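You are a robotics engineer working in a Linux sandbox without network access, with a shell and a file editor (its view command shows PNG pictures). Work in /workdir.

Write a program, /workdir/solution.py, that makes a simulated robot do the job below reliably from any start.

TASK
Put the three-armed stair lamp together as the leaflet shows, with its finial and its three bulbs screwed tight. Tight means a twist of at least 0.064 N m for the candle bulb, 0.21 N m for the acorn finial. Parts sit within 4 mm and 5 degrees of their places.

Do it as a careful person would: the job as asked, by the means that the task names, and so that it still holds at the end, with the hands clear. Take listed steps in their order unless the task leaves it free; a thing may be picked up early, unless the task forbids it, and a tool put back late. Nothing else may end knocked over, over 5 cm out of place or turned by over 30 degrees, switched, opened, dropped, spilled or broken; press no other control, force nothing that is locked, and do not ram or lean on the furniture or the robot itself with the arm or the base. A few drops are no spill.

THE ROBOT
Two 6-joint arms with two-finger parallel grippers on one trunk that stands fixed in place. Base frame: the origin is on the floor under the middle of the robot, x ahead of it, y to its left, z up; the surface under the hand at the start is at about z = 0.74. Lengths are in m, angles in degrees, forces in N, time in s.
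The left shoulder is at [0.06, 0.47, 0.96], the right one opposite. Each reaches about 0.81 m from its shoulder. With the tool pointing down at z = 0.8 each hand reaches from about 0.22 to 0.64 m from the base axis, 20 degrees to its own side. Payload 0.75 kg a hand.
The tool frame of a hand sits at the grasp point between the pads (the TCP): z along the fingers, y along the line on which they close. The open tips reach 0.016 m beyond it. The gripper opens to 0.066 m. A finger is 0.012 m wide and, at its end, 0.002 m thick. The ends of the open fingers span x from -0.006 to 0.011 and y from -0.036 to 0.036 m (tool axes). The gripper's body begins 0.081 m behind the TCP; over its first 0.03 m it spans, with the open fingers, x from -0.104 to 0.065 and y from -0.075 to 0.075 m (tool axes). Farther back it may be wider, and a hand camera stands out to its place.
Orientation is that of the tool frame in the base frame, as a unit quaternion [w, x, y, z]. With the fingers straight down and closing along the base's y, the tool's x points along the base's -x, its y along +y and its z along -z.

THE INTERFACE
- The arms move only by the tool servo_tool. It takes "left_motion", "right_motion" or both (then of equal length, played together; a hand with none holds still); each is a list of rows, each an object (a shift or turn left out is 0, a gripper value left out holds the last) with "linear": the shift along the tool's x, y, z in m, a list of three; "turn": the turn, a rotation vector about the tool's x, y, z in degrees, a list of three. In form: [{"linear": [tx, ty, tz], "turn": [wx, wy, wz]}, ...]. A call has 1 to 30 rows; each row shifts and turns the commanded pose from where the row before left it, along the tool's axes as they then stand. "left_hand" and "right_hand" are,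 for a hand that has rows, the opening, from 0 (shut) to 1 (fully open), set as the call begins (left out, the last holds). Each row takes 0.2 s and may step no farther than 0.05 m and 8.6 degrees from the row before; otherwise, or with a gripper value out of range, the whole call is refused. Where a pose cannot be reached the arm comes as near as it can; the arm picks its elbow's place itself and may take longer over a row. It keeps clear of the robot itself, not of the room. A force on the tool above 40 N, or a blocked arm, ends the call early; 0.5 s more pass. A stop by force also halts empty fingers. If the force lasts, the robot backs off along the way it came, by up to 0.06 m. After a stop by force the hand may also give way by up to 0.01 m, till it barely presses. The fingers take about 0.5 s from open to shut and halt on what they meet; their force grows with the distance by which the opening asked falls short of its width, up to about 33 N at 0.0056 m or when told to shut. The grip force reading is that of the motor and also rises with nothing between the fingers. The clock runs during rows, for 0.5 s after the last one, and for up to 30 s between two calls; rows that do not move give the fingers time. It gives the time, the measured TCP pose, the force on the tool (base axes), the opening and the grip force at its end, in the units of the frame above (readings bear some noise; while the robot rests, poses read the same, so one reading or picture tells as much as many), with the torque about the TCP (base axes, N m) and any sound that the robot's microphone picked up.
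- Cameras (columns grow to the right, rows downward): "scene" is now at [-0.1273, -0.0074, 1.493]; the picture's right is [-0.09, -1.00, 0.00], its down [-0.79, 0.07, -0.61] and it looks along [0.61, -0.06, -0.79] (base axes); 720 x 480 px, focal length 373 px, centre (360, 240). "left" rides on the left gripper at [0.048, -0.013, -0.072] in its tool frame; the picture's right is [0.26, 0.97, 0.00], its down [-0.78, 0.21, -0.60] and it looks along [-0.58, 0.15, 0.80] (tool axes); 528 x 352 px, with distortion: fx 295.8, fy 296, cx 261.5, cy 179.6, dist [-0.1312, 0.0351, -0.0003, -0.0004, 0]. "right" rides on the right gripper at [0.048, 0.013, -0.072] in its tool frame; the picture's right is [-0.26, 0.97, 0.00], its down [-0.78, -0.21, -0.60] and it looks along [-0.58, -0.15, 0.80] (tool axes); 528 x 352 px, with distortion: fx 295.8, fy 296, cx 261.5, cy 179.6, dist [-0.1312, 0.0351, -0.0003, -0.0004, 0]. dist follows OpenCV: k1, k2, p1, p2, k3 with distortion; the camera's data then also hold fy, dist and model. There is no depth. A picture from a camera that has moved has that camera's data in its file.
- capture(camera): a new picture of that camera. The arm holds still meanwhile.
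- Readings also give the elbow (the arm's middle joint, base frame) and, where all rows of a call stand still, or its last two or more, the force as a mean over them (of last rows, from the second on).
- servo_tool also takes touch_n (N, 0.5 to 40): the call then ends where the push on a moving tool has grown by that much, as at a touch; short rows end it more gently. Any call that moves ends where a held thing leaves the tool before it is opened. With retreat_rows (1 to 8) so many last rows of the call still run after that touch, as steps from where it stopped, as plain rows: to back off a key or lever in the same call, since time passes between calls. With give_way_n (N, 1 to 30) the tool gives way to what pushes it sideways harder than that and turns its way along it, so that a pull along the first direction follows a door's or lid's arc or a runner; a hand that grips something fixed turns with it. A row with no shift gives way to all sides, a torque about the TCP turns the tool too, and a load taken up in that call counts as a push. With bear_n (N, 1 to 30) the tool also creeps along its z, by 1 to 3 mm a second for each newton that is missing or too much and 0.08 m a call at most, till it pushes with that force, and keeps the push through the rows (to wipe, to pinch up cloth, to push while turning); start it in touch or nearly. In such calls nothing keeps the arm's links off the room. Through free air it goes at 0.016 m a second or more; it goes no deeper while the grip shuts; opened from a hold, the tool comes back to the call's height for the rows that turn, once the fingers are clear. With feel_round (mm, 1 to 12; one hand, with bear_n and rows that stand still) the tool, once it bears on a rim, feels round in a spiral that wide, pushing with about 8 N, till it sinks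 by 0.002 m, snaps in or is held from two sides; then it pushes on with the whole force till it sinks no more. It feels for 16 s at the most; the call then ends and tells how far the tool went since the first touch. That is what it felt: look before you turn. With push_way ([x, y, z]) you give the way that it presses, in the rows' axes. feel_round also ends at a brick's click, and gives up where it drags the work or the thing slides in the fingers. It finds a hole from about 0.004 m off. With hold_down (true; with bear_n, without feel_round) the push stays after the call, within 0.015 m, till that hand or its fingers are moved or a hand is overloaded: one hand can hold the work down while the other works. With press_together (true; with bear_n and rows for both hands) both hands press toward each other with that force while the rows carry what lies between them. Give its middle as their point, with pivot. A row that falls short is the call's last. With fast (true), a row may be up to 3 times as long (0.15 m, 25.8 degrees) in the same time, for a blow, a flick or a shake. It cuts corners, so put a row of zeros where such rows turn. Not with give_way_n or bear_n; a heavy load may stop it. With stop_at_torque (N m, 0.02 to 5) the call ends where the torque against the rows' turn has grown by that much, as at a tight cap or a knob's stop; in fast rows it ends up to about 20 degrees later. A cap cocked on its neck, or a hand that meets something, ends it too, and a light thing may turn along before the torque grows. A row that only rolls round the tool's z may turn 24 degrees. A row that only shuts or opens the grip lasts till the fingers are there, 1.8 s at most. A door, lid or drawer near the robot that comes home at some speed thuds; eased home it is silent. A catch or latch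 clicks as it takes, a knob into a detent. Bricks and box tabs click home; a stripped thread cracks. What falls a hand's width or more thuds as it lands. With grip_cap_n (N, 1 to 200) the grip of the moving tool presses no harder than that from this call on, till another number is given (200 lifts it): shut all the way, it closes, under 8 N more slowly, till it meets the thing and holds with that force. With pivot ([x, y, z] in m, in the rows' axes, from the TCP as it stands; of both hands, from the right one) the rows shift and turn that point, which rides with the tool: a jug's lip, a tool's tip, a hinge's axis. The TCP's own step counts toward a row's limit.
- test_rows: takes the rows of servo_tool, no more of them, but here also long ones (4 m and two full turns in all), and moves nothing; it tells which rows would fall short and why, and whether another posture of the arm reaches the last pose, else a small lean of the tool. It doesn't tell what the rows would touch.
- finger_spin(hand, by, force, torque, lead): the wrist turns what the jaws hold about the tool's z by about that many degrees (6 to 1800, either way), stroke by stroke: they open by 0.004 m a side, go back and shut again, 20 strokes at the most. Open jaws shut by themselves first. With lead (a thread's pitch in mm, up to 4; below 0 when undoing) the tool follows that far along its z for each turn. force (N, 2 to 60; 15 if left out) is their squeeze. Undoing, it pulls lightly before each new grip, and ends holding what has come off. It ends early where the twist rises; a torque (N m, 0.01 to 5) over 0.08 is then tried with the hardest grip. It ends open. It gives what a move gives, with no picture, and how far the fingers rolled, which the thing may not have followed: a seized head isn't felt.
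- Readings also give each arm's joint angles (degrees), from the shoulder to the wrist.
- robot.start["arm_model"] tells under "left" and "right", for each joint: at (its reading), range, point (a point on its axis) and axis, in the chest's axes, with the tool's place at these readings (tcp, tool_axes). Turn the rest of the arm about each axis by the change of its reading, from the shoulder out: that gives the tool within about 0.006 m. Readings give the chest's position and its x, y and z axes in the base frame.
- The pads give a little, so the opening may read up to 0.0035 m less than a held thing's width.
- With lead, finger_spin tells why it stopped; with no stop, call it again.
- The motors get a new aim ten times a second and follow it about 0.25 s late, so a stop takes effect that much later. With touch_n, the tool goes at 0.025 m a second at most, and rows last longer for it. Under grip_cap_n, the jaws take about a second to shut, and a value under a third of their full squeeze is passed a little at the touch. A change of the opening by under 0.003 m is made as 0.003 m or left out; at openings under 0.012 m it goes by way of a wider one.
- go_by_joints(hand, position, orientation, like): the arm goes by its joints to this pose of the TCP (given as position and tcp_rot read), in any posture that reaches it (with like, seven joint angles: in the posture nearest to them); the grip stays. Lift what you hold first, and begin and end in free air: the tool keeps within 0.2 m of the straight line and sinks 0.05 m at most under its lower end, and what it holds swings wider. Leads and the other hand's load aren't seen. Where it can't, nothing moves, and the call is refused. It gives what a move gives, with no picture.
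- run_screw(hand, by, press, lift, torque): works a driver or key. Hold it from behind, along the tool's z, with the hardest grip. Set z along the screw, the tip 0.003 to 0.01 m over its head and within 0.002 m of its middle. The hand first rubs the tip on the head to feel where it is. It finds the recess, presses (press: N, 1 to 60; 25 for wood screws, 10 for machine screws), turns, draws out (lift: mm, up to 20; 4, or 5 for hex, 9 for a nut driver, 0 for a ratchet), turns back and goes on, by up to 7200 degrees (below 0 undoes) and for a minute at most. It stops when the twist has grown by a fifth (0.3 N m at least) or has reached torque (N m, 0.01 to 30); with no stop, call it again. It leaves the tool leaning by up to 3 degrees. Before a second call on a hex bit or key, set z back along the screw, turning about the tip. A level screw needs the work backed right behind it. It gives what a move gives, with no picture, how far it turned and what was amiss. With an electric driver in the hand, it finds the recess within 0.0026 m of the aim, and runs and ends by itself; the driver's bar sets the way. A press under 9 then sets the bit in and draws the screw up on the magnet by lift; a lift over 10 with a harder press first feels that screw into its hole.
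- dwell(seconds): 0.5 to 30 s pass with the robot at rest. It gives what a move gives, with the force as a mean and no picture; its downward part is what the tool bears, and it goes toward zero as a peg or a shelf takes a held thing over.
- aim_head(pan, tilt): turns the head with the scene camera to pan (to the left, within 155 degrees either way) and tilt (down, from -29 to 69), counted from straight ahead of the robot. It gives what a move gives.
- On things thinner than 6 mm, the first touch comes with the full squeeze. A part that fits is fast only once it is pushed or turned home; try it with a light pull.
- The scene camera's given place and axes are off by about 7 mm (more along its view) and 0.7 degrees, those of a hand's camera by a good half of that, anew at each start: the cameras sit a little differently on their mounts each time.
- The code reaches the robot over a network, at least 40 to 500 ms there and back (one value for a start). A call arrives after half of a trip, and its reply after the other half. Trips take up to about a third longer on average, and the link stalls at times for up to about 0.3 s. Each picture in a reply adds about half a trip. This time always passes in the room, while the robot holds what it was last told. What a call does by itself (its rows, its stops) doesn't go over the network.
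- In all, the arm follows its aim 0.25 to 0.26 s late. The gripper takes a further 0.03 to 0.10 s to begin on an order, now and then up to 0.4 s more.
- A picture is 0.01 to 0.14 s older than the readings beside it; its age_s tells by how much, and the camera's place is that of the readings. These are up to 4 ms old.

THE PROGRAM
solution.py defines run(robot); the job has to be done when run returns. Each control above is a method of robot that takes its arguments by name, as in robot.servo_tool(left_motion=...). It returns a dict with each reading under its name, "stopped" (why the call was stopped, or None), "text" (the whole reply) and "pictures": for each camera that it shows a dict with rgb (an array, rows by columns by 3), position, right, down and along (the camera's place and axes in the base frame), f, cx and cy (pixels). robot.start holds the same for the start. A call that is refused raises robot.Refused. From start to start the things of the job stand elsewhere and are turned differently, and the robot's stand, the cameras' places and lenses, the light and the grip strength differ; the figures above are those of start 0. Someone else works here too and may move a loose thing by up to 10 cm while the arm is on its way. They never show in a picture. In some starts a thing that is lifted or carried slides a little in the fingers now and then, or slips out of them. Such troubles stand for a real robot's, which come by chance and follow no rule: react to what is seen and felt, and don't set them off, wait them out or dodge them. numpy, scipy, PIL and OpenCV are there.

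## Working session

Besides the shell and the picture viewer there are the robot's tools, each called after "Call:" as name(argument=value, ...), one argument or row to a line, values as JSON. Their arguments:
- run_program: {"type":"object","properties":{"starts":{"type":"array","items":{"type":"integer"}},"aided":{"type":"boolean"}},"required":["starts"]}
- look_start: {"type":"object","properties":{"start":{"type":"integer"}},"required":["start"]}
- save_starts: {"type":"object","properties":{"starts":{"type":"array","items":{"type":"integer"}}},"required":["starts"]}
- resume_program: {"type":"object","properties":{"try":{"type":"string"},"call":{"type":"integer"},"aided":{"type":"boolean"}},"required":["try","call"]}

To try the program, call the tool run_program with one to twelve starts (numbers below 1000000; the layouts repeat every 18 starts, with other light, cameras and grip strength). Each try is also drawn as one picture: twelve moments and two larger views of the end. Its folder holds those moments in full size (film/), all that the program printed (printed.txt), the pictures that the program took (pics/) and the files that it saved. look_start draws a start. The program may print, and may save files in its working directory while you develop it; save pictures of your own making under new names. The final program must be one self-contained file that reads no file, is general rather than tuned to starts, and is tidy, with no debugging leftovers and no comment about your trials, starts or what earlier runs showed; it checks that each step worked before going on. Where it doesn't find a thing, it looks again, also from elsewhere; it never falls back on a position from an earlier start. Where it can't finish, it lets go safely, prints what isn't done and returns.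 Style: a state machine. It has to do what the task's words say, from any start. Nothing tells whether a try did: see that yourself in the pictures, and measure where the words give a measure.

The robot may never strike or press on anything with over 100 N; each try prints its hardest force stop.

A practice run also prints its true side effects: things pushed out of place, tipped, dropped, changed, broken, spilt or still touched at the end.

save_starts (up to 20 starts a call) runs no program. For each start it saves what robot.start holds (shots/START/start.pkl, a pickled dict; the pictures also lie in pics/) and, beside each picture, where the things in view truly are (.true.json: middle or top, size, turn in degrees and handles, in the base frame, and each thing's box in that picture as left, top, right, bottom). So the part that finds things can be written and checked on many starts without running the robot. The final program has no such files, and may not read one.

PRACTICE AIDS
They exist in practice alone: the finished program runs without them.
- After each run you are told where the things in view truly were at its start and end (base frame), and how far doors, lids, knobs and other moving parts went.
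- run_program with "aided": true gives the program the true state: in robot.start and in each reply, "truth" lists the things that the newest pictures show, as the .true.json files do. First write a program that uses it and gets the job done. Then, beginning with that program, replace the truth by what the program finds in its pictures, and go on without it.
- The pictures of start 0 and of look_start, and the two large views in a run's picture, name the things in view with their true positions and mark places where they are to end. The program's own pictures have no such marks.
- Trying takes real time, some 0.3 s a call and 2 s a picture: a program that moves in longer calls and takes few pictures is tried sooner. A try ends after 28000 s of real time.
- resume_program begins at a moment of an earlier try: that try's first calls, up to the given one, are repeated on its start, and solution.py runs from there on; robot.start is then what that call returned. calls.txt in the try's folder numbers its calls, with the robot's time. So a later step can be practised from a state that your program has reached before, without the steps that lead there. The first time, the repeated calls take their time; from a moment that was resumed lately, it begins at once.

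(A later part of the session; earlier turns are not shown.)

```bash
cd /workdir && cat src/a_math.py src/b_arm.py src/c_solid.py
```

```text
import cv2
import numpy as np
from scipy import ndimage
from scipy.spatial import ConvexHull
from scipy.spatial.transform import Rotation

cv2.setNumThreads(1)

MM = 0.001
DEG = np.pi / 180
TABLE_Z = 0.74
UP = np.array([0.0, 0.0, 1.0])


class Trouble(Exception):
    """A step did not go as planned."""


# ---------------------------------------------------------------- poses

def unit(v):
    v = np.asarray(v, float)
    return v / np.maximum(np.linalg.norm(v, axis=-1, keepdims=True), 1e-12)


def norm(v):
    return float(np.linalg.norm(v))


def wrap(angle):
    return (angle + np.pi) % (2 * np.pi) - np.pi


def exp(turn):
    return Rotation.from_rotvec(turn).as_matrix()


def log(R):
    return Rotation.from_matrix(R).as_rotvec()


def pose(R=None, p=(0, 0, 0)):
    T = np.eye(4)
    if R is not None:
        T[:3, :3] = R
    T[:3, 3] = p
    return T


def shift(x=0.0, y=0.0, z=0.0):
    return pose(None, (x, y, z))


def spin(axis, angle):
    """Pose (or stack of poses) turned about the axis 0, 1 or 2."""
    c, s = np.cos(angle), np.sin(angle)
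    T = np.zeros(np.shape(angle) + (4, 4)) + np.eye(4)
    i, j = (axis + 1) % 3, (axis + 2) % 3
    T[..., i, i], T[..., i, j], T[..., j, i], T[..., j, j] = c, -s, s, c
    return T


def rx(angle):
    return spin(0, angle)


def ry(angle):
    return spin(1, angle)


def rz(angle):
    return spin(2, angle)


def inv(T):
    out = np.zeros_like(T)
    out[..., :3, :3] = np.swapaxes(T[..., :3, :3], -1, -2)
    out[..., :3, 3] = -np.einsum('...ij,...j->...i', out[..., :3, :3], T[..., :3, 3])
    out[..., 3, 3] = 1
    return out


def apply(T, points):
    points = np.asarray(points, float)
    if T.ndim == 2:
        return points @ T[:3, :3].T + T[:3, 3]
    return points @ np.swapaxes(T[..., :3, :3], -1, -2) + T[..., None, :3, 3]


def moved(T, by):
    return pose(T[:3, :3], T[:3, 3] + by)


def turned(T, turn, about):
    """T turned by a rotation vector about a point, both in the outer frame."""
    R = exp(turn)
    return pose(R, about - R @ about) @ T


def swing(a, b):
    """The shortest rotation vector that takes direction a to direction b."""
    axis = np.cross(unit(a), unit(b))
    angle = np.arctan2(norm(axis), unit(a) @ unit(b))
    if norm(axis) < 1e-9:
        axis = np.cross(a, (0.6, 0.8, 0.1))
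    return unit(axis) * angle


def along(direction, origin=(0, 0, 0)):
    """A pose whose z axis has this direction."""
    return pose(exp(swing(UP, direction)), origin)


def twist(x):
    """Pose of a small step: three turns, then three shifts."""
    return pose(exp(x[:3]), x[3:6])


def untwist(T):
    return np.r_[log(T[:3, :3]), T[:3, 3]]


def adjoint(T):
    """Takes a small step in the frame T to the same step in the outer frame."""
    A = np.zeros((6, 6))
    A[:3, :3] = A[3:, 3:] = T[:3, :3]
    A[3:, :3] = np.cross(T[:3, 3], T[:3, :3].T).T
    return A


def blend(A, B, part):
    turn = log(B[:3, :3] @ A[:3, :3].T)
    return pose(exp(turn * part) @ A[:3, :3], A[:3, 3] + part * (B[:3, 3] - A[:3, 3]))


def gap(A, B):
    """Distance and angle between two poses."""
    return norm(A[:3, 3] - B[:3, 3]), norm(log(A[:3, :3].T @ B[:3, :3]))


def lean(T):
    return float(np.arccos(np.clip(T[2, 2], -1, 1)))


def heading(v):
    return float(np.arctan2(v[1], v[0]))


def nearest_rotation(M):
    u, _, vt = np.linalg.svd(M)
    return u @ vt


def from_reading(position, quaternion):
    return pose(Rotation.from_quat(np.roll(quaternion, -1)).as_matrix(), position)


def from_picture(picture):
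    return pose(nearest_rotation(np.array([picture[k] for k in ('right', 'down', 'along')]).T), picture['position'])


# ---------------------------------------------------------------- the arms' kinematics

UPPER_ARM, ELBOW_OFFSET, FOREARM, WRIST_TO_TCP = 0.3, 0.05955, 0.3, 0.1998
JOINT_LOW = np.array([-168, -98, 22, -165, -99, -168]) * DEG
JOINT_HIGH = np.array([168, 66, 172, 165, 120, 168]) * DEG
FULL_OPENING = 0.066
TOOL_DOWN = ry(np.pi)


def shoulder(side):
    return np.array([0.06, 0.47 * side, 0.96])


def links(side, q):
    """The frames after each of the six joints, for one posture or a stack of them."""
    frame, frames = shift(*shoulder(side)), []
    for step in (rz(-side * q[..., 0]), ry(q[..., 1]), shift(ELBOW_OFFSET, 0, UPPER_ARM) @ ry(q[..., 2]),
                 shift(z=FOREARM) @ rz(-side * q[..., 3]), ry(q[..., 4]),
                 rz(-side * q[..., 5]) @ shift(z=WRIST_TO_TCP)):
        frame = frame @ step
        frames.append(frame)
    return frames


def joint_twists(side, q):
    """Columns: the tool's turn about the base's origin and its shift, per radian of each joint."""
    frames = links(side, q)
    axes = np.array([f[:3, 1] if j in (1, 2, 4) else -side * f[:3, 2] for j, f in enumerate(frames)])
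    return np.hstack([axes, np.cross([f[:3, 3] for f in frames], axes)]).T


def postures(side, T):
    """Both wrist solutions for each tool pose, as (..., 2, 6); NaN where the wrist is out of reach."""
    d = T[..., :3, 3] - WRIST_TO_TCP * T[..., :3, 2] - shoulder(side)
    span, upper = np.linalg.norm(d, axis=-1), np.hypot(UPPER_ARM, ELBOW_OFFSET)
    azimuth, slope = np.arctan2(d[..., 1], d[..., 0]), np.arccos(d[..., 2] / span)
    with np.errstate(invalid='ignore'):
        above = np.arccos((upper ** 2 + span ** 2 - FOREARM ** 2) / (2 * upper * span))
        below = np.arccos((FOREARM ** 2 + span ** 2 - upper ** 2) / (2 * FOREARM * span))
    lift = slope - above - np.arctan2(ELBOW_OFFSET, UPPER_ARM)
    M = inv(rz(azimuth) @ ry(slope + below)) @ T
    roll, twirl = np.arctan2(M[..., 1, 2], M[..., 0, 2]), np.arctan2(M[..., 2, 1], -M[..., 2, 0])
    bend = np.arccos(np.clip(M[..., 2, 2], -1, 1))
    return np.stack([np.stack([-side * azimuth, lift, slope + below - lift, wrap(flip - side * roll),
                               sign * bend, wrap(flip - side * twirl)], -1)
                     for flip, sign in ((0, 1), (np.pi, -1))], -2)


def within_limits(q):
    return np.all((q > JOINT_LOW) & (q < JOINT_HIGH), -1)


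def tool_facing(yaw, pitch=0.0, roll=0.0):
    """Tool orientation with its camera looking toward yaw and its fingers swung up that way by pitch."""
    return rz(yaw) @ ry(-np.asarray(pitch)) @ TOOL_DOWN @ rz(roll)


# ---------------------------------------------------------------- solids

GREEN, BRASS, WOOD, WHITE, BROWN, BLACK, STEEL = range(7)
EDGE_STEP = 1.2 * MM
CUBE = np.array([(x, y, z) for x in (-1, 1) for y in (-1, 1) for z in (-1, 1)])


def steps(length, spacing=EDGE_STEP, least=1):
    n = max(least, int(np.ceil(length / spacing - 0.01)))
    return (np.arange(n) + 0.5) / n


def edge_rows(point, tangent, face_a, face_b, convex, sharp):
    """Edge samples: point, tangent, the normals of the two faces, and two flags."""
    shape = np.broadcast_shapes(*(np.shape(v) for v in (point, tangent, face_a, face_b)))
    columns = [np.broadcast_to(v, shape).reshape(-1, 3) for v in (point, tangent, face_a, face_b)]
    return np.hstack(columns + [np.tile([convex, sharp], (len(columns[0]), 1))])


class Lathe:
    """A turned solid. The outline (radius, height in mm) runs out along the bottom and in along the top."""

    hollow = False

    def __init__(self, outline, material, T=np.eye(4), sides=48):
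        self.outline = np.array(outline, float) * MM
        self.material, self.T, self.sides = material, T, sides

    def edges(self):
        def ring(r, z, angle):
            r, z, angle = np.broadcast_arrays(r, z, angle)
            return np.stack([r * np.cos(angle), r * np.sin(angle), z], -1)

        corners = self.outline
        runs = np.roll(corners, -1, 0) - corners
        normals = unit(runs[:, ::-1] * [1, -1])
        seams = 2 * np.pi * np.arange(self.sides)[:, None] / self.sides
        half = np.pi / self.sides
        rows = []
        for (r, z), run, before, after in zip(corners, runs, np.roll(normals, 1, 0), normals):
            if r > 0:
                angle = 2 * np.pi * steps(2 * np.pi * r, least=16)
                rows.append(edge_rows(ring(r, z, angle), ring(1, 0, angle + np.pi / 2), ring(*before, angle),
                                      ring(*after, angle), before[0] * after[1] > before[1] * after[0],
                                      before @ after < 0.75))
            if after[0] > 0.05:
                t = steps(norm(run))
                rows.append(edge_rows(ring(r + t * run[0], z + t * run[1], seams), ring(*unit(run), seams),
                                      ring(*after, seams - half), ring(*after, seams + half), 1, 0))
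        return np.vstack(rows)

    def pieces(self):
        out = rz(np.arange(12) * np.pi / 6)[:, :3, 0]
        return [np.vstack([r0 * out + z0 * UP, r1 * out + z1 * UP])
                for (r0, z0), (r1, z1) in zip(self.outline, self.outline[1:]) if z1 > z0]

    def distance(self, points):
        points = apply(inv(self.T), points)
        r, z = np.hypot(points[:, 0], points[:, 1]), points[:, 2]
        best, inside = np.full(len(r), 1.0), np.zeros(len(r), bool)
        for (r0, z0), (r1, z1) in zip(self.outline, np.roll(self.outline, -1, 0)):
            if r0 == 0 and r1 == 0:
                continue
            dr, dz = r1 - r0, z1 - z0
            t = np.clip(((r - r0) * dr + (z - z0) * dz) / (dr * dr + dz * dz), 0, 1)
            best = np.minimum(best, (r - r0 - t * dr) ** 2 + (z - z0 - t * dz) ** 2)
            if dz:
                inside ^= ((z0 > z) != (z1 > z)) & (r < r0 + (z - z0) * dr / dz)
        return np.sqrt(best) * np.where(inside, -1, 1)


class Block:
    """A box between the given limits in mm; as a hollow, it is cut out of the other solids."""

    def __init__(self, x, y, z, material, T=np.eye(4), hollow=False):
        limits = np.array([x, y, z], float) * MM
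        self.half = (limits[:, 1] - limits[:, 0]) / 2
        self.material, self.T, self.hollow = material, T @ shift(*limits.mean(1)), hollow

    def edges(self):
        axes, rows = np.eye(3), []
        for k in range(3):
            run = (2 * steps(2 * self.half[k]) - 1)[:, None] * self.half[k] * axes[k]
            for a in (axes[k - 1], -axes[k - 1]):
                for b in (axes[k - 2], -axes[k - 2]):
                    points = run + (a + b) * self.half
                    if self.hollow:
                        rows.append(edge_rows(points, axes[k], a, -b, 1, 1))
                        rows.append(edge_rows(points, axes[k], b, -a, 1, 1))
                    else:
                        rows.append(edge_rows(points, axes[k], a, b, 1, 1))
        return np.vstack(rows)

    def pieces(self):
        return [CUBE * self.half]

    def distance(self, points):
        q = np.abs(apply(inv(self.T), points)) - self.half


class Wedge:
    """A solid between two level rectangles, each given as (x0, x1, y0, y1, z) in mm."""

    hollow = False

    def __init__(self, low, high, material, T=np.eye(4)):
        self.material, self.T = material, T
        self.corners = np.array([[(x0, y0, z), (x1, y0, z), (x1, y1, z), (x0, y1, z)]
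                                 for x0, x1, y0, y1, z in (low, high)], float) * MM
        bottom, top = self.corners
        self.sides = unit(np.cross(np.roll(bottom, -1, 0) - bottom, top - bottom))

    def edges(self):
        bottom, top = self.corners
        rows = []
        for k in range(4):
            for a, b, face in ((bottom[k], top[k], self.sides[k - 1]), (bottom[k], bottom[k - 3], -UP),
                               (top[k], top[k - 3], UP)):
                rows.append(edge_rows(a + steps(norm(b - a), 0.6 * MM)[:, None] * (b - a), unit(b - a),
                                      self.sides[k], face, 1, 1))
        return np.vstack(rows)

    def pieces(self):
        return [self.corners.reshape(8, 3)]

    def distance(self, points):
        points = apply(inv(self.T), points)
        bottom, top = self.corners
        planes = np.c_[points @ self.sides.T - np.sum(self.sides * bottom, 1),
                       bottom[0, 2] - points[:, 2], points[:, 2] - top[0, 2]]
        return planes.max(1)


class Bore:
    """A round blind hole, cut from above out of the other solids; sizes in mm."""

    hollow = True

    def __init__(self, radius, floor, mouth, material, T):
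        self.radius, self.floor, self.mouth = radius * MM, floor * MM, mouth * MM
        self.material, self.T = material, T

    def edges(self):
        out = rz(2 * np.pi * steps(2 * np.pi * self.radius))[:, :3, 0]
        return edge_rows(out * self.radius + self.mouth * UP, np.cross(UP, out), UP, -out, 1, 1)

    def distance(self, points):
        points = apply(inv(self.T), points)
        return np.maximum(np.hypot(points[:, 0], points[:, 1]) - self.radius, self.floor - points[:, 2])


def tube(path, radius, material):
    """Round-ended pieces along a path of (x, z) points in mm."""
    pieces = []
    for (x0, z0), (x1, z1) in zip(path, path[1:]):
        length = np.hypot(x1 - x0, z1 - z0)
        cap = [(radius * np.sin(a), radius * np.cos(a)) for a in np.arange(4) * np.pi / 6]
        outline = [(r, -h) for r, h in cap] + [(r, length + h) for r, h in cap[::-1]]
        pieces.append(Lathe(outline, material, along((x1 - x0, 0, z1 - z0), (x0 * MM, 0, z0 * MM)), 32))
    return pieces


class Shape:
    """A part made of solids, with its edges, a distance field and sample points on its skin."""

    def __init__(self, solids, grid=1.0 * MM, roughness=0.05 * MM):
        self.solids, self.roughness = solids, roughness
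        rows = self.raw_edges()
        rows = rows[self.real_edges(rows)]
        self.point, self.tangent, self.face_a, self.face_b = (rows[:, i:i + 3] for i in (0, 3, 6, 9))
        self.convex, self.sharp, self.material = rows[:, 12] > 0, rows[:, 13] > 0, rows[:, 14].astype(int)
        low, high = self.point.min(0), self.point.max(0)
        self.centre = (low + high) / 2
        self.radius = float(np.linalg.norm(self.point - self.centre, axis=1).max())
        spaced = np.unique(np.rint(self.point / (4 * grid)), axis=0, return_index=True)[1]
        spaced = np.random.default_rng(0).permutation(spaced)
        self.skin, self.skin_material = self.point[spaced], self.material[spaced]
        self.pieces = [apply(solid.T, piece) for solid in solids if not solid.hollow for piece in solid.pieces()]
        self.grid, self.origin = grid, low - 4 * MM
        size = np.ceil((high + 4 * MM - self.origin) / grid).astype(int) + 1
        layer = np.indices(size[1:]).reshape(2, -1).T
        self.field = np.array([self.exact_distance(self.origin + grid * np.c_[np.full(len(layer), i), layer])
                               for i in range(size[0])], np.float32).reshape(size)

    def raw_edges(self):
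        rows = []
        for solid in self.solids:
            e = solid.edges()
            vectors = (e[:, 3:12].reshape(-1, 3) @ solid.T[:3, :3].T).reshape(-1, 9)
            rows.append(np.c_[apply(solid.T, e[:, :3]), vectors, e[:, 12:], np.full(len(e), solid.material)])
        return np.vstack(rows)

    def real_edges(self, rows):
        """Those samples that lie on the skin, with air outside both their faces."""
        point, a, b = rows[:, :3], rows[:, 6:9], rows[:, 9:12]
        inward = np.where(rows[:, 12:13] > 0, -0.3 * MM, 0.3 * MM)
        keep = self.exact_distance(point - 0.3 * MM * unit(a + b)) < 0
        for first, second in ((a, b), (b, a)):
            beside = inward * unit(second - first * np.sum(first * second, 1, keepdims=True)) * rows[:, 13:14]
            keep &= self.exact_distance(point + 0.3 * MM * first + beside) > 0.1 * MM
        return keep

    def exact_distance(self, points):
        best = np.full(len(points), 1.0)
        for solid in self.solids:
            d = solid.distance(points)
            best = np.maximum(best, -d) if solid.hollow else np.minimum(best, d)
        return best

    def distance(self, points):
        """Distance from the skin (below 0 inside); outside the field it is estimated from its border."""
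        cells = (points.reshape(-1, 3) - self.origin) / self.grid
        clipped = np.clip(cells, 0, np.array(self.field.shape) - 1)
        inner = ndimage.map_coordinates(self.field, clipped.T, order=1, prefilter=False)
        outer = np.linalg.norm(cells - clipped, axis=1) * self.grid
        far = np.sqrt(np.maximum(inner - 4 * MM, 0) ** 2 + (outer + 4 * MM) ** 2)
        return np.where(outer > 0, np.maximum(far, inner), inner).reshape(points.shape[:-1])

    def blocks(self, points, eye, start=1.5 * MM):
        """Whether the part stands between each point and the eye (all in the part's frame)."""
        way = unit(eye - points)
        middle = np.sum((self.centre - points) * way, 1)
        chord = self.radius ** 2 - np.sum((self.centre - points) ** 2, 1) + middle ** 2
        chord = np.sqrt(np.maximum(chord, 0))
        t = np.maximum(middle - chord, start)
        end = np.minimum(middle + chord, np.linalg.norm(eye - points, axis=1))
        hit = np.zeros(len(points), bool)
        live = np.flatnonzero(t < end)
        while len(live):
            d = self.distance(points[live] + t[live, None] * way[live])
            hit[live[d < -0.15 * MM]] = True
            t[live] += np.maximum(d, 1.5 * MM)
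            live = live[(t[live] < end[live]) & ~hit[live]]
        return hit
```

```bash
cd /workdir && cat src/d_parts.py src/f_belief.py
```

```text
# ---------------------------------------------------------------- the parts (sizes in mm)

HUB_TOP, ROD_TOP, ARM_SPAN, SOCKET_TOP = 87.3, 188.0, 108.85, 117.2
SLOTS = [rz(k * 2 * np.pi / 3) for k in range(3)]
BULB_HOLES = [shift(x * MM) for x in (-70, 0, 70)]
ARM_POCKETS = [shift(x * MM, -49.8 * MM) for x in (-80, 0, 80)]
YAWS = 24


def foot_solids():
    solids = [Lathe([(0, 0), (70, 0), (70, 7.1), (56, 15.4), (21.9, 25.6), (14.8, 38.4), (14.3, 47.8), (12.4, 54.2),
                     (29.1, 54.9), (37.9, 61.1), (37.9, HUB_TOP), (0, HUB_TOP)], BRASS, sides=64)]
    for T in SLOTS:
        for top, beyond in ((HUB_TOP, 37.9), (HUB_TOP + 30, 58)):
            solids += [Block((12.7, 28.7), (-8, 8), (64, top), BRASS, T, hollow=True),
                       Block((26.7, beyond), (-4.8, 4.8), (75.4, top), BRASS, T, hollow=True)]
    return solids + [Lathe([(0, 85), (3.8, 85), (3.8, 186.5), (2.8, ROD_TOP), (0, ROD_TOP)], STEEL)]


def arm_solids():
    """The origin is the middle of the socket's top; the square block lies toward -x."""
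    bend = [(-82.3, -35.4), (-60.5, -35.4), (-42, -58.6), (-16.3, -59.8), (-1.1, -51.7), (0, -39.5)]
    return [Block((-96, -80.3), (-7.8, 7.8), (-50.7, -29.9), BRASS), *tube(bend, 4.1, BRASS),
            Lathe([(0, -39.5), (5, -39.5), (10.6, -31.5), (26.8, -30), (26.8, -21.3), (25, -21.3), (25, -29),
                   (0, -29)], BRASS),
            Lathe([(0, -30), (10.6, -30), (10.6, 0), (6.3, 0), (6.3, -15), (0, -15)], WHITE)]


def cover_solids():
    return [Lathe([(4.3, 0), (39, 0), (39, 4.5), (30, 7.1), (12.4, 15), (12.7, 24.3), (10.9, 28), (4.3, 28)], BRASS,
                  sides=64)]


def column_solids():
    return [Lathe([(4.3, 0), (13.9, 0), (13.9, 3.4), (9.5, 10.4), (12.6, 34), (8.5, 50.6), (13, 55.7), (13.8, 60),
                   (4.3, 60)], BROWN)]


def finial_solids():
    return [Lathe([(0, 14), (4.3, 14), (4.3, 0), (9.7, 0), (9.7, 3.8), (6.6, 5.8), (13.3, 10.1), (14.4, 17.5),
                   (12.9, 26.1), (8, 33.7), (0, 38)], BRASS)]


def bulb_solids():
    return [Lathe([(0, 0), (3.5, 0), (5.4, 1.6), (5.4, 14.6), (0, 14.6)], STEEL),
            Lathe([(0, 13.6), (7.9, 13.6), (12.3, 23.3), (13.5, 35.7), (12.9, 43.7), (8.8, 60.4), (2, 71.6), (0, 74)],
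                  WHITE)]


def shade_solids():
    outside = [(22.8, 0), (23.3, 10), (27.5, 22.4), (29, 34.2), (28.6, 53.2), (27.2, 64.9), (29.5, 80)]
    return [Lathe(outside + [(r - 2.7, z) for r, z in outside[::-1]], WHITE)]


def bulb_holder_solids():
    return [Block((-100, 100), (-22, 22), (0, 20), WOOD)] + [Bore(6.5, 5, 20, WOOD, T) for T in BULB_HOLES]


def arm_holder_solids():
    solids = [Block((-118, 118), (-69, 69), (0, 6.7), WOOD)]
    for T in ARM_POCKETS:
        solids += [Block((-15.1, 15.1), (-15.1, 15.1), (5.7, 34.1), WOOD, T),
                   Block((-9, 9), (-9, 9), (12, 34.1), WOOD, T, hollow=True),
                   Block((-9, 9), (-9, 9), (12, 43), WOOD, T, hollow=True),
                   Block((-6.1, 6.1), (52.9, 65.1), (5.7, 11.4), WOOD, T)]
    return solids


def leaflet_solids():
    """The origin is the middle of the lower front edge; the sheet leans toward +x."""
    return [Wedge((0, 193, -210, 210, 0), (149, 193, -210, 210, 262), WHITE)]


def finger_solids():
    half = FULL_OPENING / MM / 2
    return [Wedge((-21.1, 19.8, half + 4.9, half + 24.6, -40), (-1.7, 8.2, half - 0.26, half + 1.32, 16), BLACK),
            Wedge((-21.1, 19.8, -half - 24.6, -half - 4.9, -40), (-1.7, 8.2, -half - 1.32, -half + 0.26, 16), BLACK)]


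def resting(shape, up):
    """The pose on the table in which this direction of the shape points up, its middle over the origin."""
    T = pose(exp(swing(up, UP))) @ shift(*-shape.centre)
    return shift(z=-apply(T, shape.point)[:, 2].min()) @ T


class Kind:
    """A sort of thing: its shape, the ways in which it rests, and the grasps that suit it.

    Each hold gives a height on the thing's axis, how far beyond the TCP that point lies, the width there (all mm),
    and the least and greatest tilt of the hand from the axis (degrees).
    """

    def __init__(self, name, solids, count, grid=1.0, ups=(UP,), holds=(), squeeze=200, is_round=True,
                 torque=0.0, lead=0.0, roughness=0.15):
        self.name, self.count, self.is_round, self.squeeze = name, count, is_round, squeeze
        self.torque, self.lead = torque, lead
        self.shape = Shape(solids, grid * MM, roughness * MM)
        self.material = np.bincount(self.shape.material).argmax()
        self.rests = [resting(self.shape, up) for up in ups]
        self.is_part = bool(holds)
        self.choose_probes()
        self.yaw_step = np.clip(10 * MM / self.shape.radius, 4 * DEG, 20 * DEG)
        rows = np.array([(height * MM, depth * MM, width * MM, pitch * DEG, yaw * DEG)
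                         for height, depth, width, least, most in holds
                         for pitch in np.arange(-135, 136, 7.5) if least <= abs(pitch) <= most
                         for yaw in np.arange(YAWS) * 360 / YAWS]).reshape(-1, 5)
        self.height, self.depth, self.width, self.pitch, self.yaw = rows.T
        self.grasps = tool_facing(self.yaw, self.pitch)
        self.grasps[:, :3, 3] = np.outer(self.height, UP) - self.depth[:, None] * self.grasps[:, :3, 2]

    def choose_probes(self):
        """Points whose colours tell of the thing; one of them, the mark, is tried first."""
        coloured = np.flatnonzero(self.shape.skin_material != STEEL)[:120]
        around = self.shape.skin[coloured, None] + np.mgrid[-2:3, -2:3, -2:3].reshape(3, -1).T * MM
        self.probes = around[np.arange(len(around)), np.argmin(self.shape.distance(around), 1)]
        self.probe_material = self.shape.skin_material[coloured]
        self.probe_weight = np.full(len(coloured), 1 / len(coloured))
        self.mark = self.probes[np.argmin(np.linalg.norm(self.probes - self.shape.centre, axis=1))]
        if self.name in ('arm', 'shade'):
            self.mark = np.array([-88, 0, -35] if self.name == 'arm' else [27, 0, 74]) * MM
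        if self.name == 'leaflet':
            border = [(y, 0.0) for y in np.linspace(-0.2, 0.2, 14)]
            border += [(y, z) for y in (-0.21, 0.21) for z in np.linspace(0.02, 0.24, 8)]
            sheet = np.array([(0.568 * z, y, z) for y, z in border])
            inward = unit(np.array([(0.568 * (z == 0), -y * (z > 0), z == 0) for y, z in border]))
            self.probes = np.vstack([sheet + k * MM * inward for k in (6, 14, -6, -14)])
            self.probe_material, self.probe_weight = WHITE, np.repeat([1, 1, -1, -1], len(sheet)) / len(self.probes)
            self.mark = self.probes.mean(0)

    def yaws(self, rest):
        """The turns about the upright in which a rest looks different."""
        if self.is_round and lean(rest) < 1 * DEG:
            return [0.0]
        least, most = {'leaflet': (-32, 33), 'foot': (0, 120), 'bulb holder': (0, 180)}.get(self.name, (0, 360))
        return np.arange(least * DEG, most * DEG, self.yaw_step)

    def rest_error(self, degrees, millimetres):
        """Turns and shifts by which a thing may differ from a rest, given those in the table's plane."""
        tilt, height = {'arm': (8, 6), 'bulb': (2, 1), 'finial': (8, 1), 'leaflet': (1, 1)}.get(self.name, (0.15, 0.2))
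        return np.r_[np.array([tilt, tilt, degrees]) * DEG, np.array([millimetres, millimetres, height]) * MM]

    def stable_rests(self):
        """The rests in which a thing of this kind can be left on the table."""
        return {'arm': self.rests[1:3], 'shade': self.rests[:1], 'column': self.rests[:1]}.get(self.name, self.rests)


def catalogue():
    side, nearly_side = (-1, 0, 0), (-1, 0, 0.07)
    fallen = [(x, sign * y, z) for x, y, z in ((0.04, 0.82, 0.57), (0.2, 0.98, 0), (0.21, 0.77, -0.6))
              for sign in (1, -1)]
    kinds = [
        Kind('leaflet', leaflet_solids(), 1, grid=6, is_round=False, roughness=3),
        Kind('arm holder', arm_holder_solids(), 1, grid=2, is_round=False),
        Kind('bulb holder', bulb_holder_solids(), 1, grid=2, is_round=False),
        Kind('foot', foot_solids(), 1, grid=1.5, holds=[(104, 8, 7.6, 30, 60)], is_round=False),
        Kind('shade', shade_solids(), 3, ups=(UP, nearly_side), holds=[(66, 4, 58, 0, 45), (45, 4, 58, 30, 60)],
             squeeze=16, roughness=0.6),
        Kind('arm', arm_solids(), 3, ups=(UP, *fallen), holds=[(-10, 7, 21.2, 0, 75)], is_round=False),
        Kind('cover', cover_solids(), 1, holds=[(23, 9.5, 25, 0, 45)]),
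        Kind('bulb', bulb_solids(), 3, ups=(nearly_side,), holds=[(36, 9, 27, 0, 135)], squeeze=16,
             torque=0.085, lead=2.8),
        Kind('column', column_solids(), 1, ups=(UP, side), holds=[(48, 2, 27, 0, 30), (34, 9, 25, 30, 135)]),
        Kind('finial', finial_solids(), 1, ups=(side, UP), holds=[(18, 9, 28.6, 0, 135)], torque=0.27, lead=1.25)]
    return {kind.name: kind for kind in kinds}


# ---------------------------------------------------------------- what is believed, and how firmly

class Belief:
    """A Kalman filter over the errors of arms, cameras and things. Each owner has six entries in it."""

    SIZE = 6 * 32

    def __init__(self):
        self.owners = []
        self.P = np.zeros((self.SIZE, self.SIZE))

    def enrol(self, owner):
        self.owners.append(owner)
        return slice(6 * len(self.owners) - 6, 6 * len(self.owners))

    def surprise(self, H, values, noise):
        return float(values @ np.linalg.solve(H @ self.P @ H.T + noise, values))

    def update(self, H, values, noise):
        HP = H @ self.P
        gain = np.linalg.solve(HP @ H.T + noise, HP).T
        self.P -= gain @ HP
        self.P = (self.P + self.P.T) / 2
        for owner, step in zip(self.owners, (gain @ values).reshape(-1, 6)):
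            owner.correct(step)

    def fade(self, slot, kept):
        self.P[slot] *= kept
        self.P[:, slot] *= kept


class Angles:
    """Errors of an arm's six joints."""

    def __init__(self, belief, degrees):
        self.belief, self.slot = belief, belief.enrol(self)
        self.value, self.variance = np.zeros(6), np.diag((np.array(degrees) * DEG) ** 2)
        belief.P[self.slot, self.slot] = self.variance

    def correct(self, step):
        self.value = self.value + step

    def fade(self, kept):
        self.value = self.value * kept
        self.belief.fade(self.slot, kept)
        self.belief.P[self.slot, self.slot] += (1 - kept ** 2) * self.variance


class Body:
    """Something with an uncertain pose on a parent: a hand, another body, or None for the room."""

    def __init__(self, belief, local, parent=None):
        self.belief, self.slot = belief, belief.enrol(self)
        self.local, self.parent = local, parent

    @property
    def T(self):
        return self.local if self.parent is None else self.parent.T @ self.local

    def jacobian(self):
        """Its small step in the base frame, per entry of the belief."""
        J = np.zeros((6, Belief.SIZE)) if self.parent is None else self.parent.jacobian()
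        J[:, self.slot] += adjoint(self.T)
        return J

    def against(self, other):
        """Its small step in its own frame as seen from another, per entry of the belief."""
        return adjoint(inv(self.T)) @ (self.jacobian() - (0 if other is None else other.jacobian()))

    def correct(self, step):
        self.local = self.local @ twist(step)

    def covariance(self, degrees, millimetres, frame):
        """The covariance, in its own frame, of turns and shifts of these sizes along a frame's axes."""
        root = adjoint(inv(self.T) @ frame) * np.r_[np.ones(3) * degrees * DEG, np.ones(3) * millimetres * MM]
        return root @ root.T

    def loosen(self, degrees, millimetres, frame):
        self.belief.P[self.slot, self.slot] += self.covariance(degrees, millimetres, frame)

    def put(self, local, parent=None):
        """Sets the pose anew, as certain and unrelated to all else."""
        self.local, self.parent = local, parent
        self.belief.fade(self.slot, 0)

    def pass_to(self, parent):
        """Changes the parent; the pose and what is known about it stay."""
        J, P, T = self.against(parent), self.belief.P, self.T
        P[self.slot] = J @ P
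        P[:, self.slot] = P @ J.T
        self.local, self.parent = T if parent is None else inv(parent.T) @ T, parent

    def pull(self, goal, degrees, millimetres, frame, other=None):
        """Takes in that it lies at the goal pose, this closely along a frame's axes, as seen from another."""
        error = np.r_[np.ones(3) * degrees * DEG, np.ones(3) * millimetres * MM]
        H = adjoint(inv(frame) @ self.T) @ self.against(other)
        self.belief.update(H, untwist(inv(frame) @ goal @ inv(self.T) @ frame), np.diag(error ** 2))


class Thing(Body):
    """A part of the lamp, a holder or the leaflet."""

    def __init__(self, belief, kind):
        super().__init__(belief, np.eye(4))
        self.kind, self.shape = kind, kind.shape
        self.known = self.checked = self.tight = False
        self.misses = self.troubles = 0
        self.seat = self.grip = None

    @property
    def place(self):
        return Place(self.local, self.parent, self.seat.depth if self.seat else 0.0)

    @property
    def in_lamp(self):
        return self.known and self.seat is not None and self.seat.in_lamp

    @property
    def doubtful(self):
        """Whether it needs a close look: a part that has had none, or a thing that pictures keep missing."""
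        return (self.kind.is_part and not self.checked) or (self.misses >= 3 and not self.in_lamp)

    def plays(self):
        """Covariances of ever larger moves that it may have made unnoticed."""
        if self.grip is not None:
            frame = pose(self.parent.T[:3, :3], apply(self.T, self.grip))
            return [self.covariance(size * np.array([0.4, 1, 0.4]), size * np.array([0.4, 0.1, 0.4]), frame)
                    for size in (2, 6, 15)]
        return [self.covariance(degrees, millimetres, self.level_frame)
                for degrees, millimetres in ((1, 1), (np.array([3, 3, 6]), 4))]

    @property
    def middle(self):
        return apply(self.T, self.shape.centre)

    @property
    def level_frame(self):
        return shift(*self.middle)
```

```bash
cd /workdir && cat src/g_hand.py; cat src/i_find.py
```

```text
# ---------------------------------------------------------------- the hands

FRICTION = np.array([0.22, 0.47, 0.25, 0.12, 0.12, 0.18]) * DEG
SAG = np.array([0.0, 0.9, 0.5, 0.0, 0.1, 0.0]) * DEG
FREE_TORQUE = np.array([1.0, 1.7, 2.0, 0.45, 1.6, 0.3])
PARKED = np.array([5, -25, 115, 0, 80, 0]) * DEG
STILL = {'linear': [0.0, 0.0, 0.0]}


def finger_section(z):
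    """The limits x0, x1, y0, y1 of the finger on the +y side at depth z, y counted from its pad (mm)."""
    return np.array([-1.7, 8.2, -0.26, 1.32]) + (16 - z) / 56 * np.array([-19.4, 11.6, 5.16, 23.28])


def finger_balls():
    balls = [(x, 16, z, 14) for x in (-10, 5, 20) for z in (-53, -69)]
    for z in (15.2, 12, 8, 3, -3, -10, -18, -27, -38):
        x0, x1, y0, y1 = finger_section(z)
        r = (y1 - y0) / 2
        balls += [(x, y0 + r, z, r) for x in np.linspace(x0 + 0.8 * r, x1 - 0.8 * r, 3)]
    return np.array(balls) * MM


FINGER_BALLS = finger_balls()
BODY_BALLS = MM * np.array([(x, y, -96, 17) for x in (-9, 9) for y in range(-63, 64, 21)]
                           + [(x, y, z, 19) for x in (-92, -68) for y in (-10, 10) for z in (-114, -138)]
                           + [(53, -13, -85, 19), (53, 13, -85, 19), (33, 0, -100, 20), (-40, 0, -125, 22),
                              (0, 0, -130, 33), (0, 0, -165, 33), (0, 0, -200, 38)])


def gripper_balls(opening):
    """Balls (x, y, z, radius) that cover the gripper, in the tool frame."""
    finger = FINGER_BALLS + (0, opening / 2, 0, 0)
    return np.vstack([BODY_BALLS, finger, finger * (1, -1, 1, 1)])


def limb_balls(frames):
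    """Centres of seven balls along the forearm, from the elbow on, and of five along the upper arm."""
    return np.concatenate([apply(frames[2], np.outer(np.linspace(0, 0.26, 7), UP)),
                           apply(frames[1], np.outer(np.linspace(0.05, 0.3, 5), UP))], -2)


LIMB_RADII = np.r_[[0.04] * 5, [0.032] * 2, [0.045] * 5]


class Hand:
    """One arm: its readings, the errors in them, and the aim that its motors hold."""

    def __init__(self, belief, call, start, name):
        self.name, self.call = name, call
        self.side = 1 if name == 'left' else -1
        self.base = Body(belief, np.eye(4))
        self.base.loosen(0.15, 2, shift(*shoulder(self.side)))
        self.offset = Angles(belief, (1.2, 1.5, 1.5, 3, 3, 3))
        self.play = Angles(belief, (0.08, 0.08, 0.1, 0.15, 0.15, 0.15))
        self.q = None
        self.read(start)
        self.given_mount = inv(links(self.side, self.q)[-1]) @ from_picture(start['pictures'][name])
        self.camera = Body(belief, self.given_mount, self)
        self.camera.loosen(0.35, 3.5, self.camera.T)
        self.fingers = Body(belief, np.eye(4), self)
        self.sag, self.slack, self.aim = SAG, np.zeros(6), self.q - SAG
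        self.load = None

    # -- where it is

    def read(self, reply):
        self.opening = reply[self.name + '_grip_width']
        self.take_reading(np.delete(reply[self.name + '_joint angles'], 2) * DEG, 0.03 * DEG,
                          from_reading(reply[self.name + '_position'], reply[self.name + '_tcp_rot']))
        force = np.array(reply[self.name + '_contact_force'])
        moment = reply[self.name + '_moment'] + np.cross(reply[self.name + '_position'], force)
        self.effort = np.abs(joint_twists(self.side, self.q).T @ np.r_[moment, force] / FREE_TORQUE).max()

    def read_picture(self, picture):
        self.take_reading(self.q, 0.3 * DEG, from_picture(picture) @ inv(self.given_mount))

    def take_reading(self, q, roughly, T):
        """Joint angles that agree best with the rounded angles q and the tool pose T."""
        F = links(self.side, q)[-1]
        scale = np.r_[[0.03 * DEG] * 3, [0.05 * MM] * 3]
        rows = np.vstack([adjoint(inv(F)) @ joint_twists(self.side, q) / scale[:, None], np.eye(6) / roughly])
        q = q + np.linalg.lstsq(rows, np.r_[untwist(inv(F) @ T) / scale, np.zeros(6)], rcond=None)[0]
        if self.q is not None:
            self.play.fade(np.exp(-norm((q - self.q) * (1, 1, 1, 0.5, 0.5, 0.3)) / (30 * DEG)))
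        self.q = q

    def frames(self, q):
        return [self.base.T @ f for f in links(self.side, q + self.offset.value + self.play.value)]

    @property
    def T(self):
        return self.frames(self.q)[-1]

    def jacobian(self):
        J = self.base.jacobian()
        joints = adjoint(self.base.T) @ joint_twists(self.side, self.q + self.offset.value + self.play.value)
        J[:, self.offset.slot] = J[:, self.play.slot] = joints
        return J

    def postures(self, T):
        """The joint readings at which the tool truly has these poses."""
        return postures(self.side, inv(self.base.T) @ T) - self.offset.value - self.play.value

    def posture_near(self, T, q):
        found = q + wrap(self.postures(T) - q)
        return found[np.argmin(np.nan_to_num(np.abs(found - q).sum(1), nan=99))]

    def balls(self):
        frames, gripper = self.frames(self.q), gripper_balls(self.opening)
        return np.vstack([apply(frames[-1], gripper[:, :3]), limb_balls(frames)]), np.r_[gripper[:, 3], LIMB_RADII]

    # -- moving

    @property
    def rest(self):
        """The posture in which the arm would stand if it touched nothing."""
        return self.aim + self.sag - self.slack

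    def lead(self, q):
        """The aim that takes the joints to a posture against their sag and friction."""
        return q - self.sag + np.clip(self.slack + 25 * (q - self.rest), -FRICTION, FRICTION)

    def note_aim(self, aim):
        self.slack = np.clip(self.slack + aim - self.aim, -FRICTION, FRICTION)
        self.aim = aim

    def learn_sag(self):
        self.sag = np.clip(self.q + self.slack - self.aim, SAG - 3 * DEG, SAG + 3 * DEG)

    def arrive_freely(self):
        """After a move through free air the joints should bear no more than their friction."""
        if self.effort > 2.2:
            raise Trouble(f'the {self.name} hand has run into something')
        self.learn_sag()

    def lose_aim(self):
        """After a stop the robot aims at where it stands."""
        self.slack, self.aim = np.zeros(6), self.q

    def jump(self, q):
        """Goes by the joints to a posture, through free air."""
        aim = self.lead(q)
        T = links(self.side, aim)[-1]
        reply = self.call('go_by_joints', hand=self.name, position=T[:3, 3].tolist(),
                          orientation=np.roll(Rotation.from_matrix(T[:3, :3]).as_quat(), 1).tolist(),
                          like=np.insert(aim / DEG, 2, 0).tolist())
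        self.note_aim(aim)
        if reply['stopped'] or np.abs(self.q - q).max() > 6 * DEG:
            self.lose_aim()
            raise Trouble(f'the {self.name} arm did not get where it was sent: {reply["stopped"]}')
        self.arrive_freely()

    def row_to(self, aim):
        step = inv(links(self.side, self.aim)[-1]) @ links(self.side, aim)[-1]
        self.note_aim(aim)
        turn = log(step[:3, :3]) / DEG
        return {'linear': step[:3, 3].tolist(), 'turn': (turn * (norm(turn) > 1e-4)).tolist()}

    def send(self, rows, **more):
        for first in range(0, len(rows), 30):
            reply = self.call('servo_tool', **{self.name + '_motion': rows[first:first + 30]}, **more)
            if reply['stopped']:
                self.lose_aim()
                raise Trouble(f'the {self.name} hand was stopped: {reply["stopped"]}')
        return reply

    def follow(self, poses, free=True):
        """Takes the tool through poses that lie a row apart."""
        path = [self.rest]
        for T in poses:
            path.append(self.posture_near(T, path[-1]))
        if np.isnan(path).any() or np.abs(np.diff(path, axis=0)).max() > 25 * DEG:
            raise Trouble(f'the {self.name} arm cannot follow that path')
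        self.send([self.row_to(self.lead(q)) for q in path[1:]] + [STILL])
        if free:
            self.arrive_freely()

    def glide(self, goal, pace=20 * MM, free=True, point=(0, 0, 0)):
        """Turns the tool to a pose while a point of it goes along a straight line, at most pace per row."""
        start, goal = self.frames(self.rest)[-1] @ shift(*point), goal @ shift(*point)
        distance, angle = gap(start, goal)
        count = int(max(np.ceil(distance / pace), np.ceil(angle / min(5 * DEG, pace / 0.12)), 1))
        self.follow([blend(start, goal, (k + 1) / count) @ inv(shift(*point)) for k in range(count)], free)

    def slide(self, point, path, free=True):
        """Takes a point of the tool through nearby places without turning the aim, which would unsettle the wrist."""
        rows = []
        for goal in path:
            aimed, here = links(self.side, self.aim)[-1], apply(self.frames(self.rest)[-1], point)
            per_shift = np.linalg.solve(joint_twists(self.side, self.aim), np.eye(6)[:, 3:])
            moves = (adjoint(shift(*-here)) @ joint_twists(self.side, self.rest + self.offset.value))[3:]
            d = np.zeros(3)
            for _ in range(150):
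                wanted = self.slack + per_shift @ d
                turn = wanted - np.clip(wanted, -FRICTION, FRICTION)
                d = np.clip(d + 0.4 * (goal - here - moves @ turn), -18 * MM, 18 * MM)
            aim = self.aim + wrap(postures(self.side, moved(aimed, d)) - self.aim)[int(self.aim[4] < 0)]
            if np.isnan(aim).any():
                break
            rows.append(self.row_to(aim))
        self.send(rows + [STILL, STILL])
        if len(rows) < len(path):
            raise Trouble(f'the {self.name} arm is at the end of its reach')
        if free:
            self.arrive_freely()

    def slide_to(self, point, goal, pace=4 * MM, free=True):
        here = apply(self.frames(self.rest)[-1], point)
        self.slide(point, np.linspace(here, goal, 2 + int(norm(goal - here) / pace))[1:], free)

    def settle(self, goal, point=(0, 0, 0), within=0.6 * MM, tries=5):
        """Brings the tool to a pose, judged at a point of it."""
        for attempt in range(tries):
            off = apply(goal, point) - apply(self.T, point)
            if gap(self.T, goal)[1] > 1.0 * DEG * (1 + attempt / 4) or norm(off) > 6 * MM:
                self.glide(goal, 8 * MM)
            elif norm(off * (1, 1, 0.6)) > within:
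                self.slide_to(point, apply(goal, point))

    def relax(self):
        """Takes the strain out of an arm that presses on something."""
        aim = self.q - self.sag
        self.send([self.row_to(self.aim + (aim - self.aim) / left) for left in (3, 2, 1)])
        self.slack = np.zeros(6)

    def set_opening(self, opening, squeeze=200):
        self.send([STILL] * (3 if opening else 7), **{self.name + '_hand': float(np.clip(opening / FULL_OPENING, 0, 1))},
                  grip_cap_n=squeeze)


# ---------------------------------------------------------------- finding things

class Search:
    """Finds things in one view by trying their rests all over the table."""

    def __init__(self, world, view):
        self.world, self.view = world, view
        self.evidence = view.share - np.float32(0.45)
        self.evidence[(view.robot_depth < 9) | ~world.table_in(view)] = 0
        self.evidence[[0, -1]] = self.evidence[:, [0, -1]] = 0
        for thing in world.known():
            self.explain(thing)

    def explain(self, thing):
        """What a known thing covers speaks for no other; only holders and the leaflet leave room before them."""
        kind = thing.kind
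        covered = np.any([self.view.covered_by(apply(thing.T, piece), 4 if kind.name == 'leaflet' else 1)[0]
                          for piece in kind.shape.pieces], 0)
        if kind.material == WOOD:
            self.evidence[covered, BRASS] -= 0.6 * np.maximum(self.evidence[covered, WOOD], 0)
        self.evidence[covered, slice(None) if kind.is_part else kind.material] = -0.05

    def colour_score(self, kind, poses, offsets=np.zeros((1, 3))):
        """For each pose and each shift of it, how well the colours under the shape suit it."""
        points = apply(poses, kind.probes)[:, None] + offsets[:, None]
        return self.evidence[(*self.view.cells(self.view.pixels(points)), kind.probe_material)] @ kind.probe_weight

    def guesses(self, kind, centre, radius, count):
        """The poses, unlike each other, that suit the colours best."""
        step = np.clip(kind.shape.radius / 16, 2.5 * MM, 8 * MM)
        grid = np.mgrid[0.15:0.9:step, -0.8:0.8:step, 0:1].reshape(3, -1).T
        in_reach = np.hypot(grid[:, 0] - shoulder(1)[0], np.abs(grid[:, 1]) - shoulder(1)[1]) < 0.76
        grid = grid[(np.linalg.norm(grid[:, :2] - centre[:2], axis=1) < radius) & (in_reach | (not kind.is_part))]
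        promising = cv2.dilate(np.ascontiguousarray(self.evidence[..., kind.material]), np.ones((3, 3))) > 0.05
        poses, scores = [], []
        for rest in kind.rests:
            mark = apply(rest, kind.mark)
            spots = grid[promising[self.view.cells(self.view.pixels(grid + (TABLE_Z + mark[2]) * UP))]]
            for yaw in kind.yaws(rest) if len(spots) else ():
                T = shift(z=TABLE_Z) @ rz(yaw) @ shift(*-mark[:2]) @ rest
                score = self.colour_score(kind, T[None], spots)[0]
                for k in np.argsort(-score)[:200]:
                    poses.append(moved(T, spots[k]))
                    scores.append(score[k])
        if not poses:
            return []
        poses, scores, chosen = np.array(poses), np.array(scores), []
        ends = kind.shape.radius * np.vstack([np.zeros(3), np.eye(3)[2 if kind.is_round else 0:]])
        ends = apply(poses, kind.shape.centre + ends)
        while len(chosen) < count and scores.max() > 0.03:
            best = np.argmax(scores)
            chosen.append(poses[best])
            scores[np.linalg.norm(ends - ends[best], axis=2).max(1) < min(0.6 * kind.shape.radius, 0.025)] = -1
        return chosen

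    def quality(self, kind, fit):
        """How well a fit is borne out by edges, by the colours inside it and by those around it; at most about 1."""
        if fit is None or fit.edges < Fit.LEAST_EDGES:
            return 0.0
        inside = self.colour_score(kind, fit.T[None])[0, 0]
        contrast = fit.contour.outline_score(fit.T, np.zeros((1, 6)), 2)[0]
        return 0.5 * fit.support + min(0.6 * inside, 3 * inside - 0.2) + 0.3 * contrast - 0.003 * fit.surprise

    def best(self, thing, centre=np.zeros(2), radius=9.0, count=8):
        """The quality and the fit of the likeliest pose for a thing."""
        kind, world, fits = thing.kind, self.world, []
        J = self.view.camera.jacobian()
        camera_spread = J @ world.belief.P @ J.T
        likely = [T for T in [thing.T] + [place.T for place in free_places(world, thing)]
                  if norm(T[:2, 3] - centre[:2]) < radius and T[2, 3] > TABLE_Z - 5 * MM]
        for T in self.guesses(kind, centre, radius, count) + likely:
            middle, into = apply(T, kind.shape.centre), adjoint(inv(T))
            mirages = world.mirages if self.view.camera is world.eye else []
            if not any(name == kind.name and norm(middle - spot) < 0.025 for name, spot in mirages):
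                root = into @ adjoint(shift(*middle)) * kind.rest_error(kind.yaw_step / DEG / 2, 3)
                spread = root @ root.T + into @ camera_spread @ into.T
                others = world.in_front_of(self.view, thing, T)
                fits.append(best_fit(self.view, kind.shape, T, spread, others, kind.is_round, world.rng))
        return max(((self.quality(kind, fit), fit) for fit in fits), key=lambda pair: pair[0], default=(0.0, None))

    def find(self, thing, least, centre=np.zeros(2), radius=9.0):
        """Adopts the likeliest pose for a thing, if its quality is at least so high."""
        quality, fit = self.best(thing, centre, radius)
        say('find', thing.kind.name, self.world.things.index(thing), quality, fit and apply(fit.T, thing.shape.centre) / MM)
        if quality > least:
            self.adopt(thing, fit)
        return thing.known

    def adopt(self, thing, fit):
        """Takes it that a thing lies on the table as fitted."""
        thing.put(fit.guess)
        error = thing.kind.rest_error(20, 20)
        thing.loosen(error[:3] / DEG, error[3:] / MM, thing.level_frame)
        thing.known, thing.checked, thing.misses, thing.seat = True, False, 0, None
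        self.world.learn(self.view, thing, fit)
        self.explain(thing)
```

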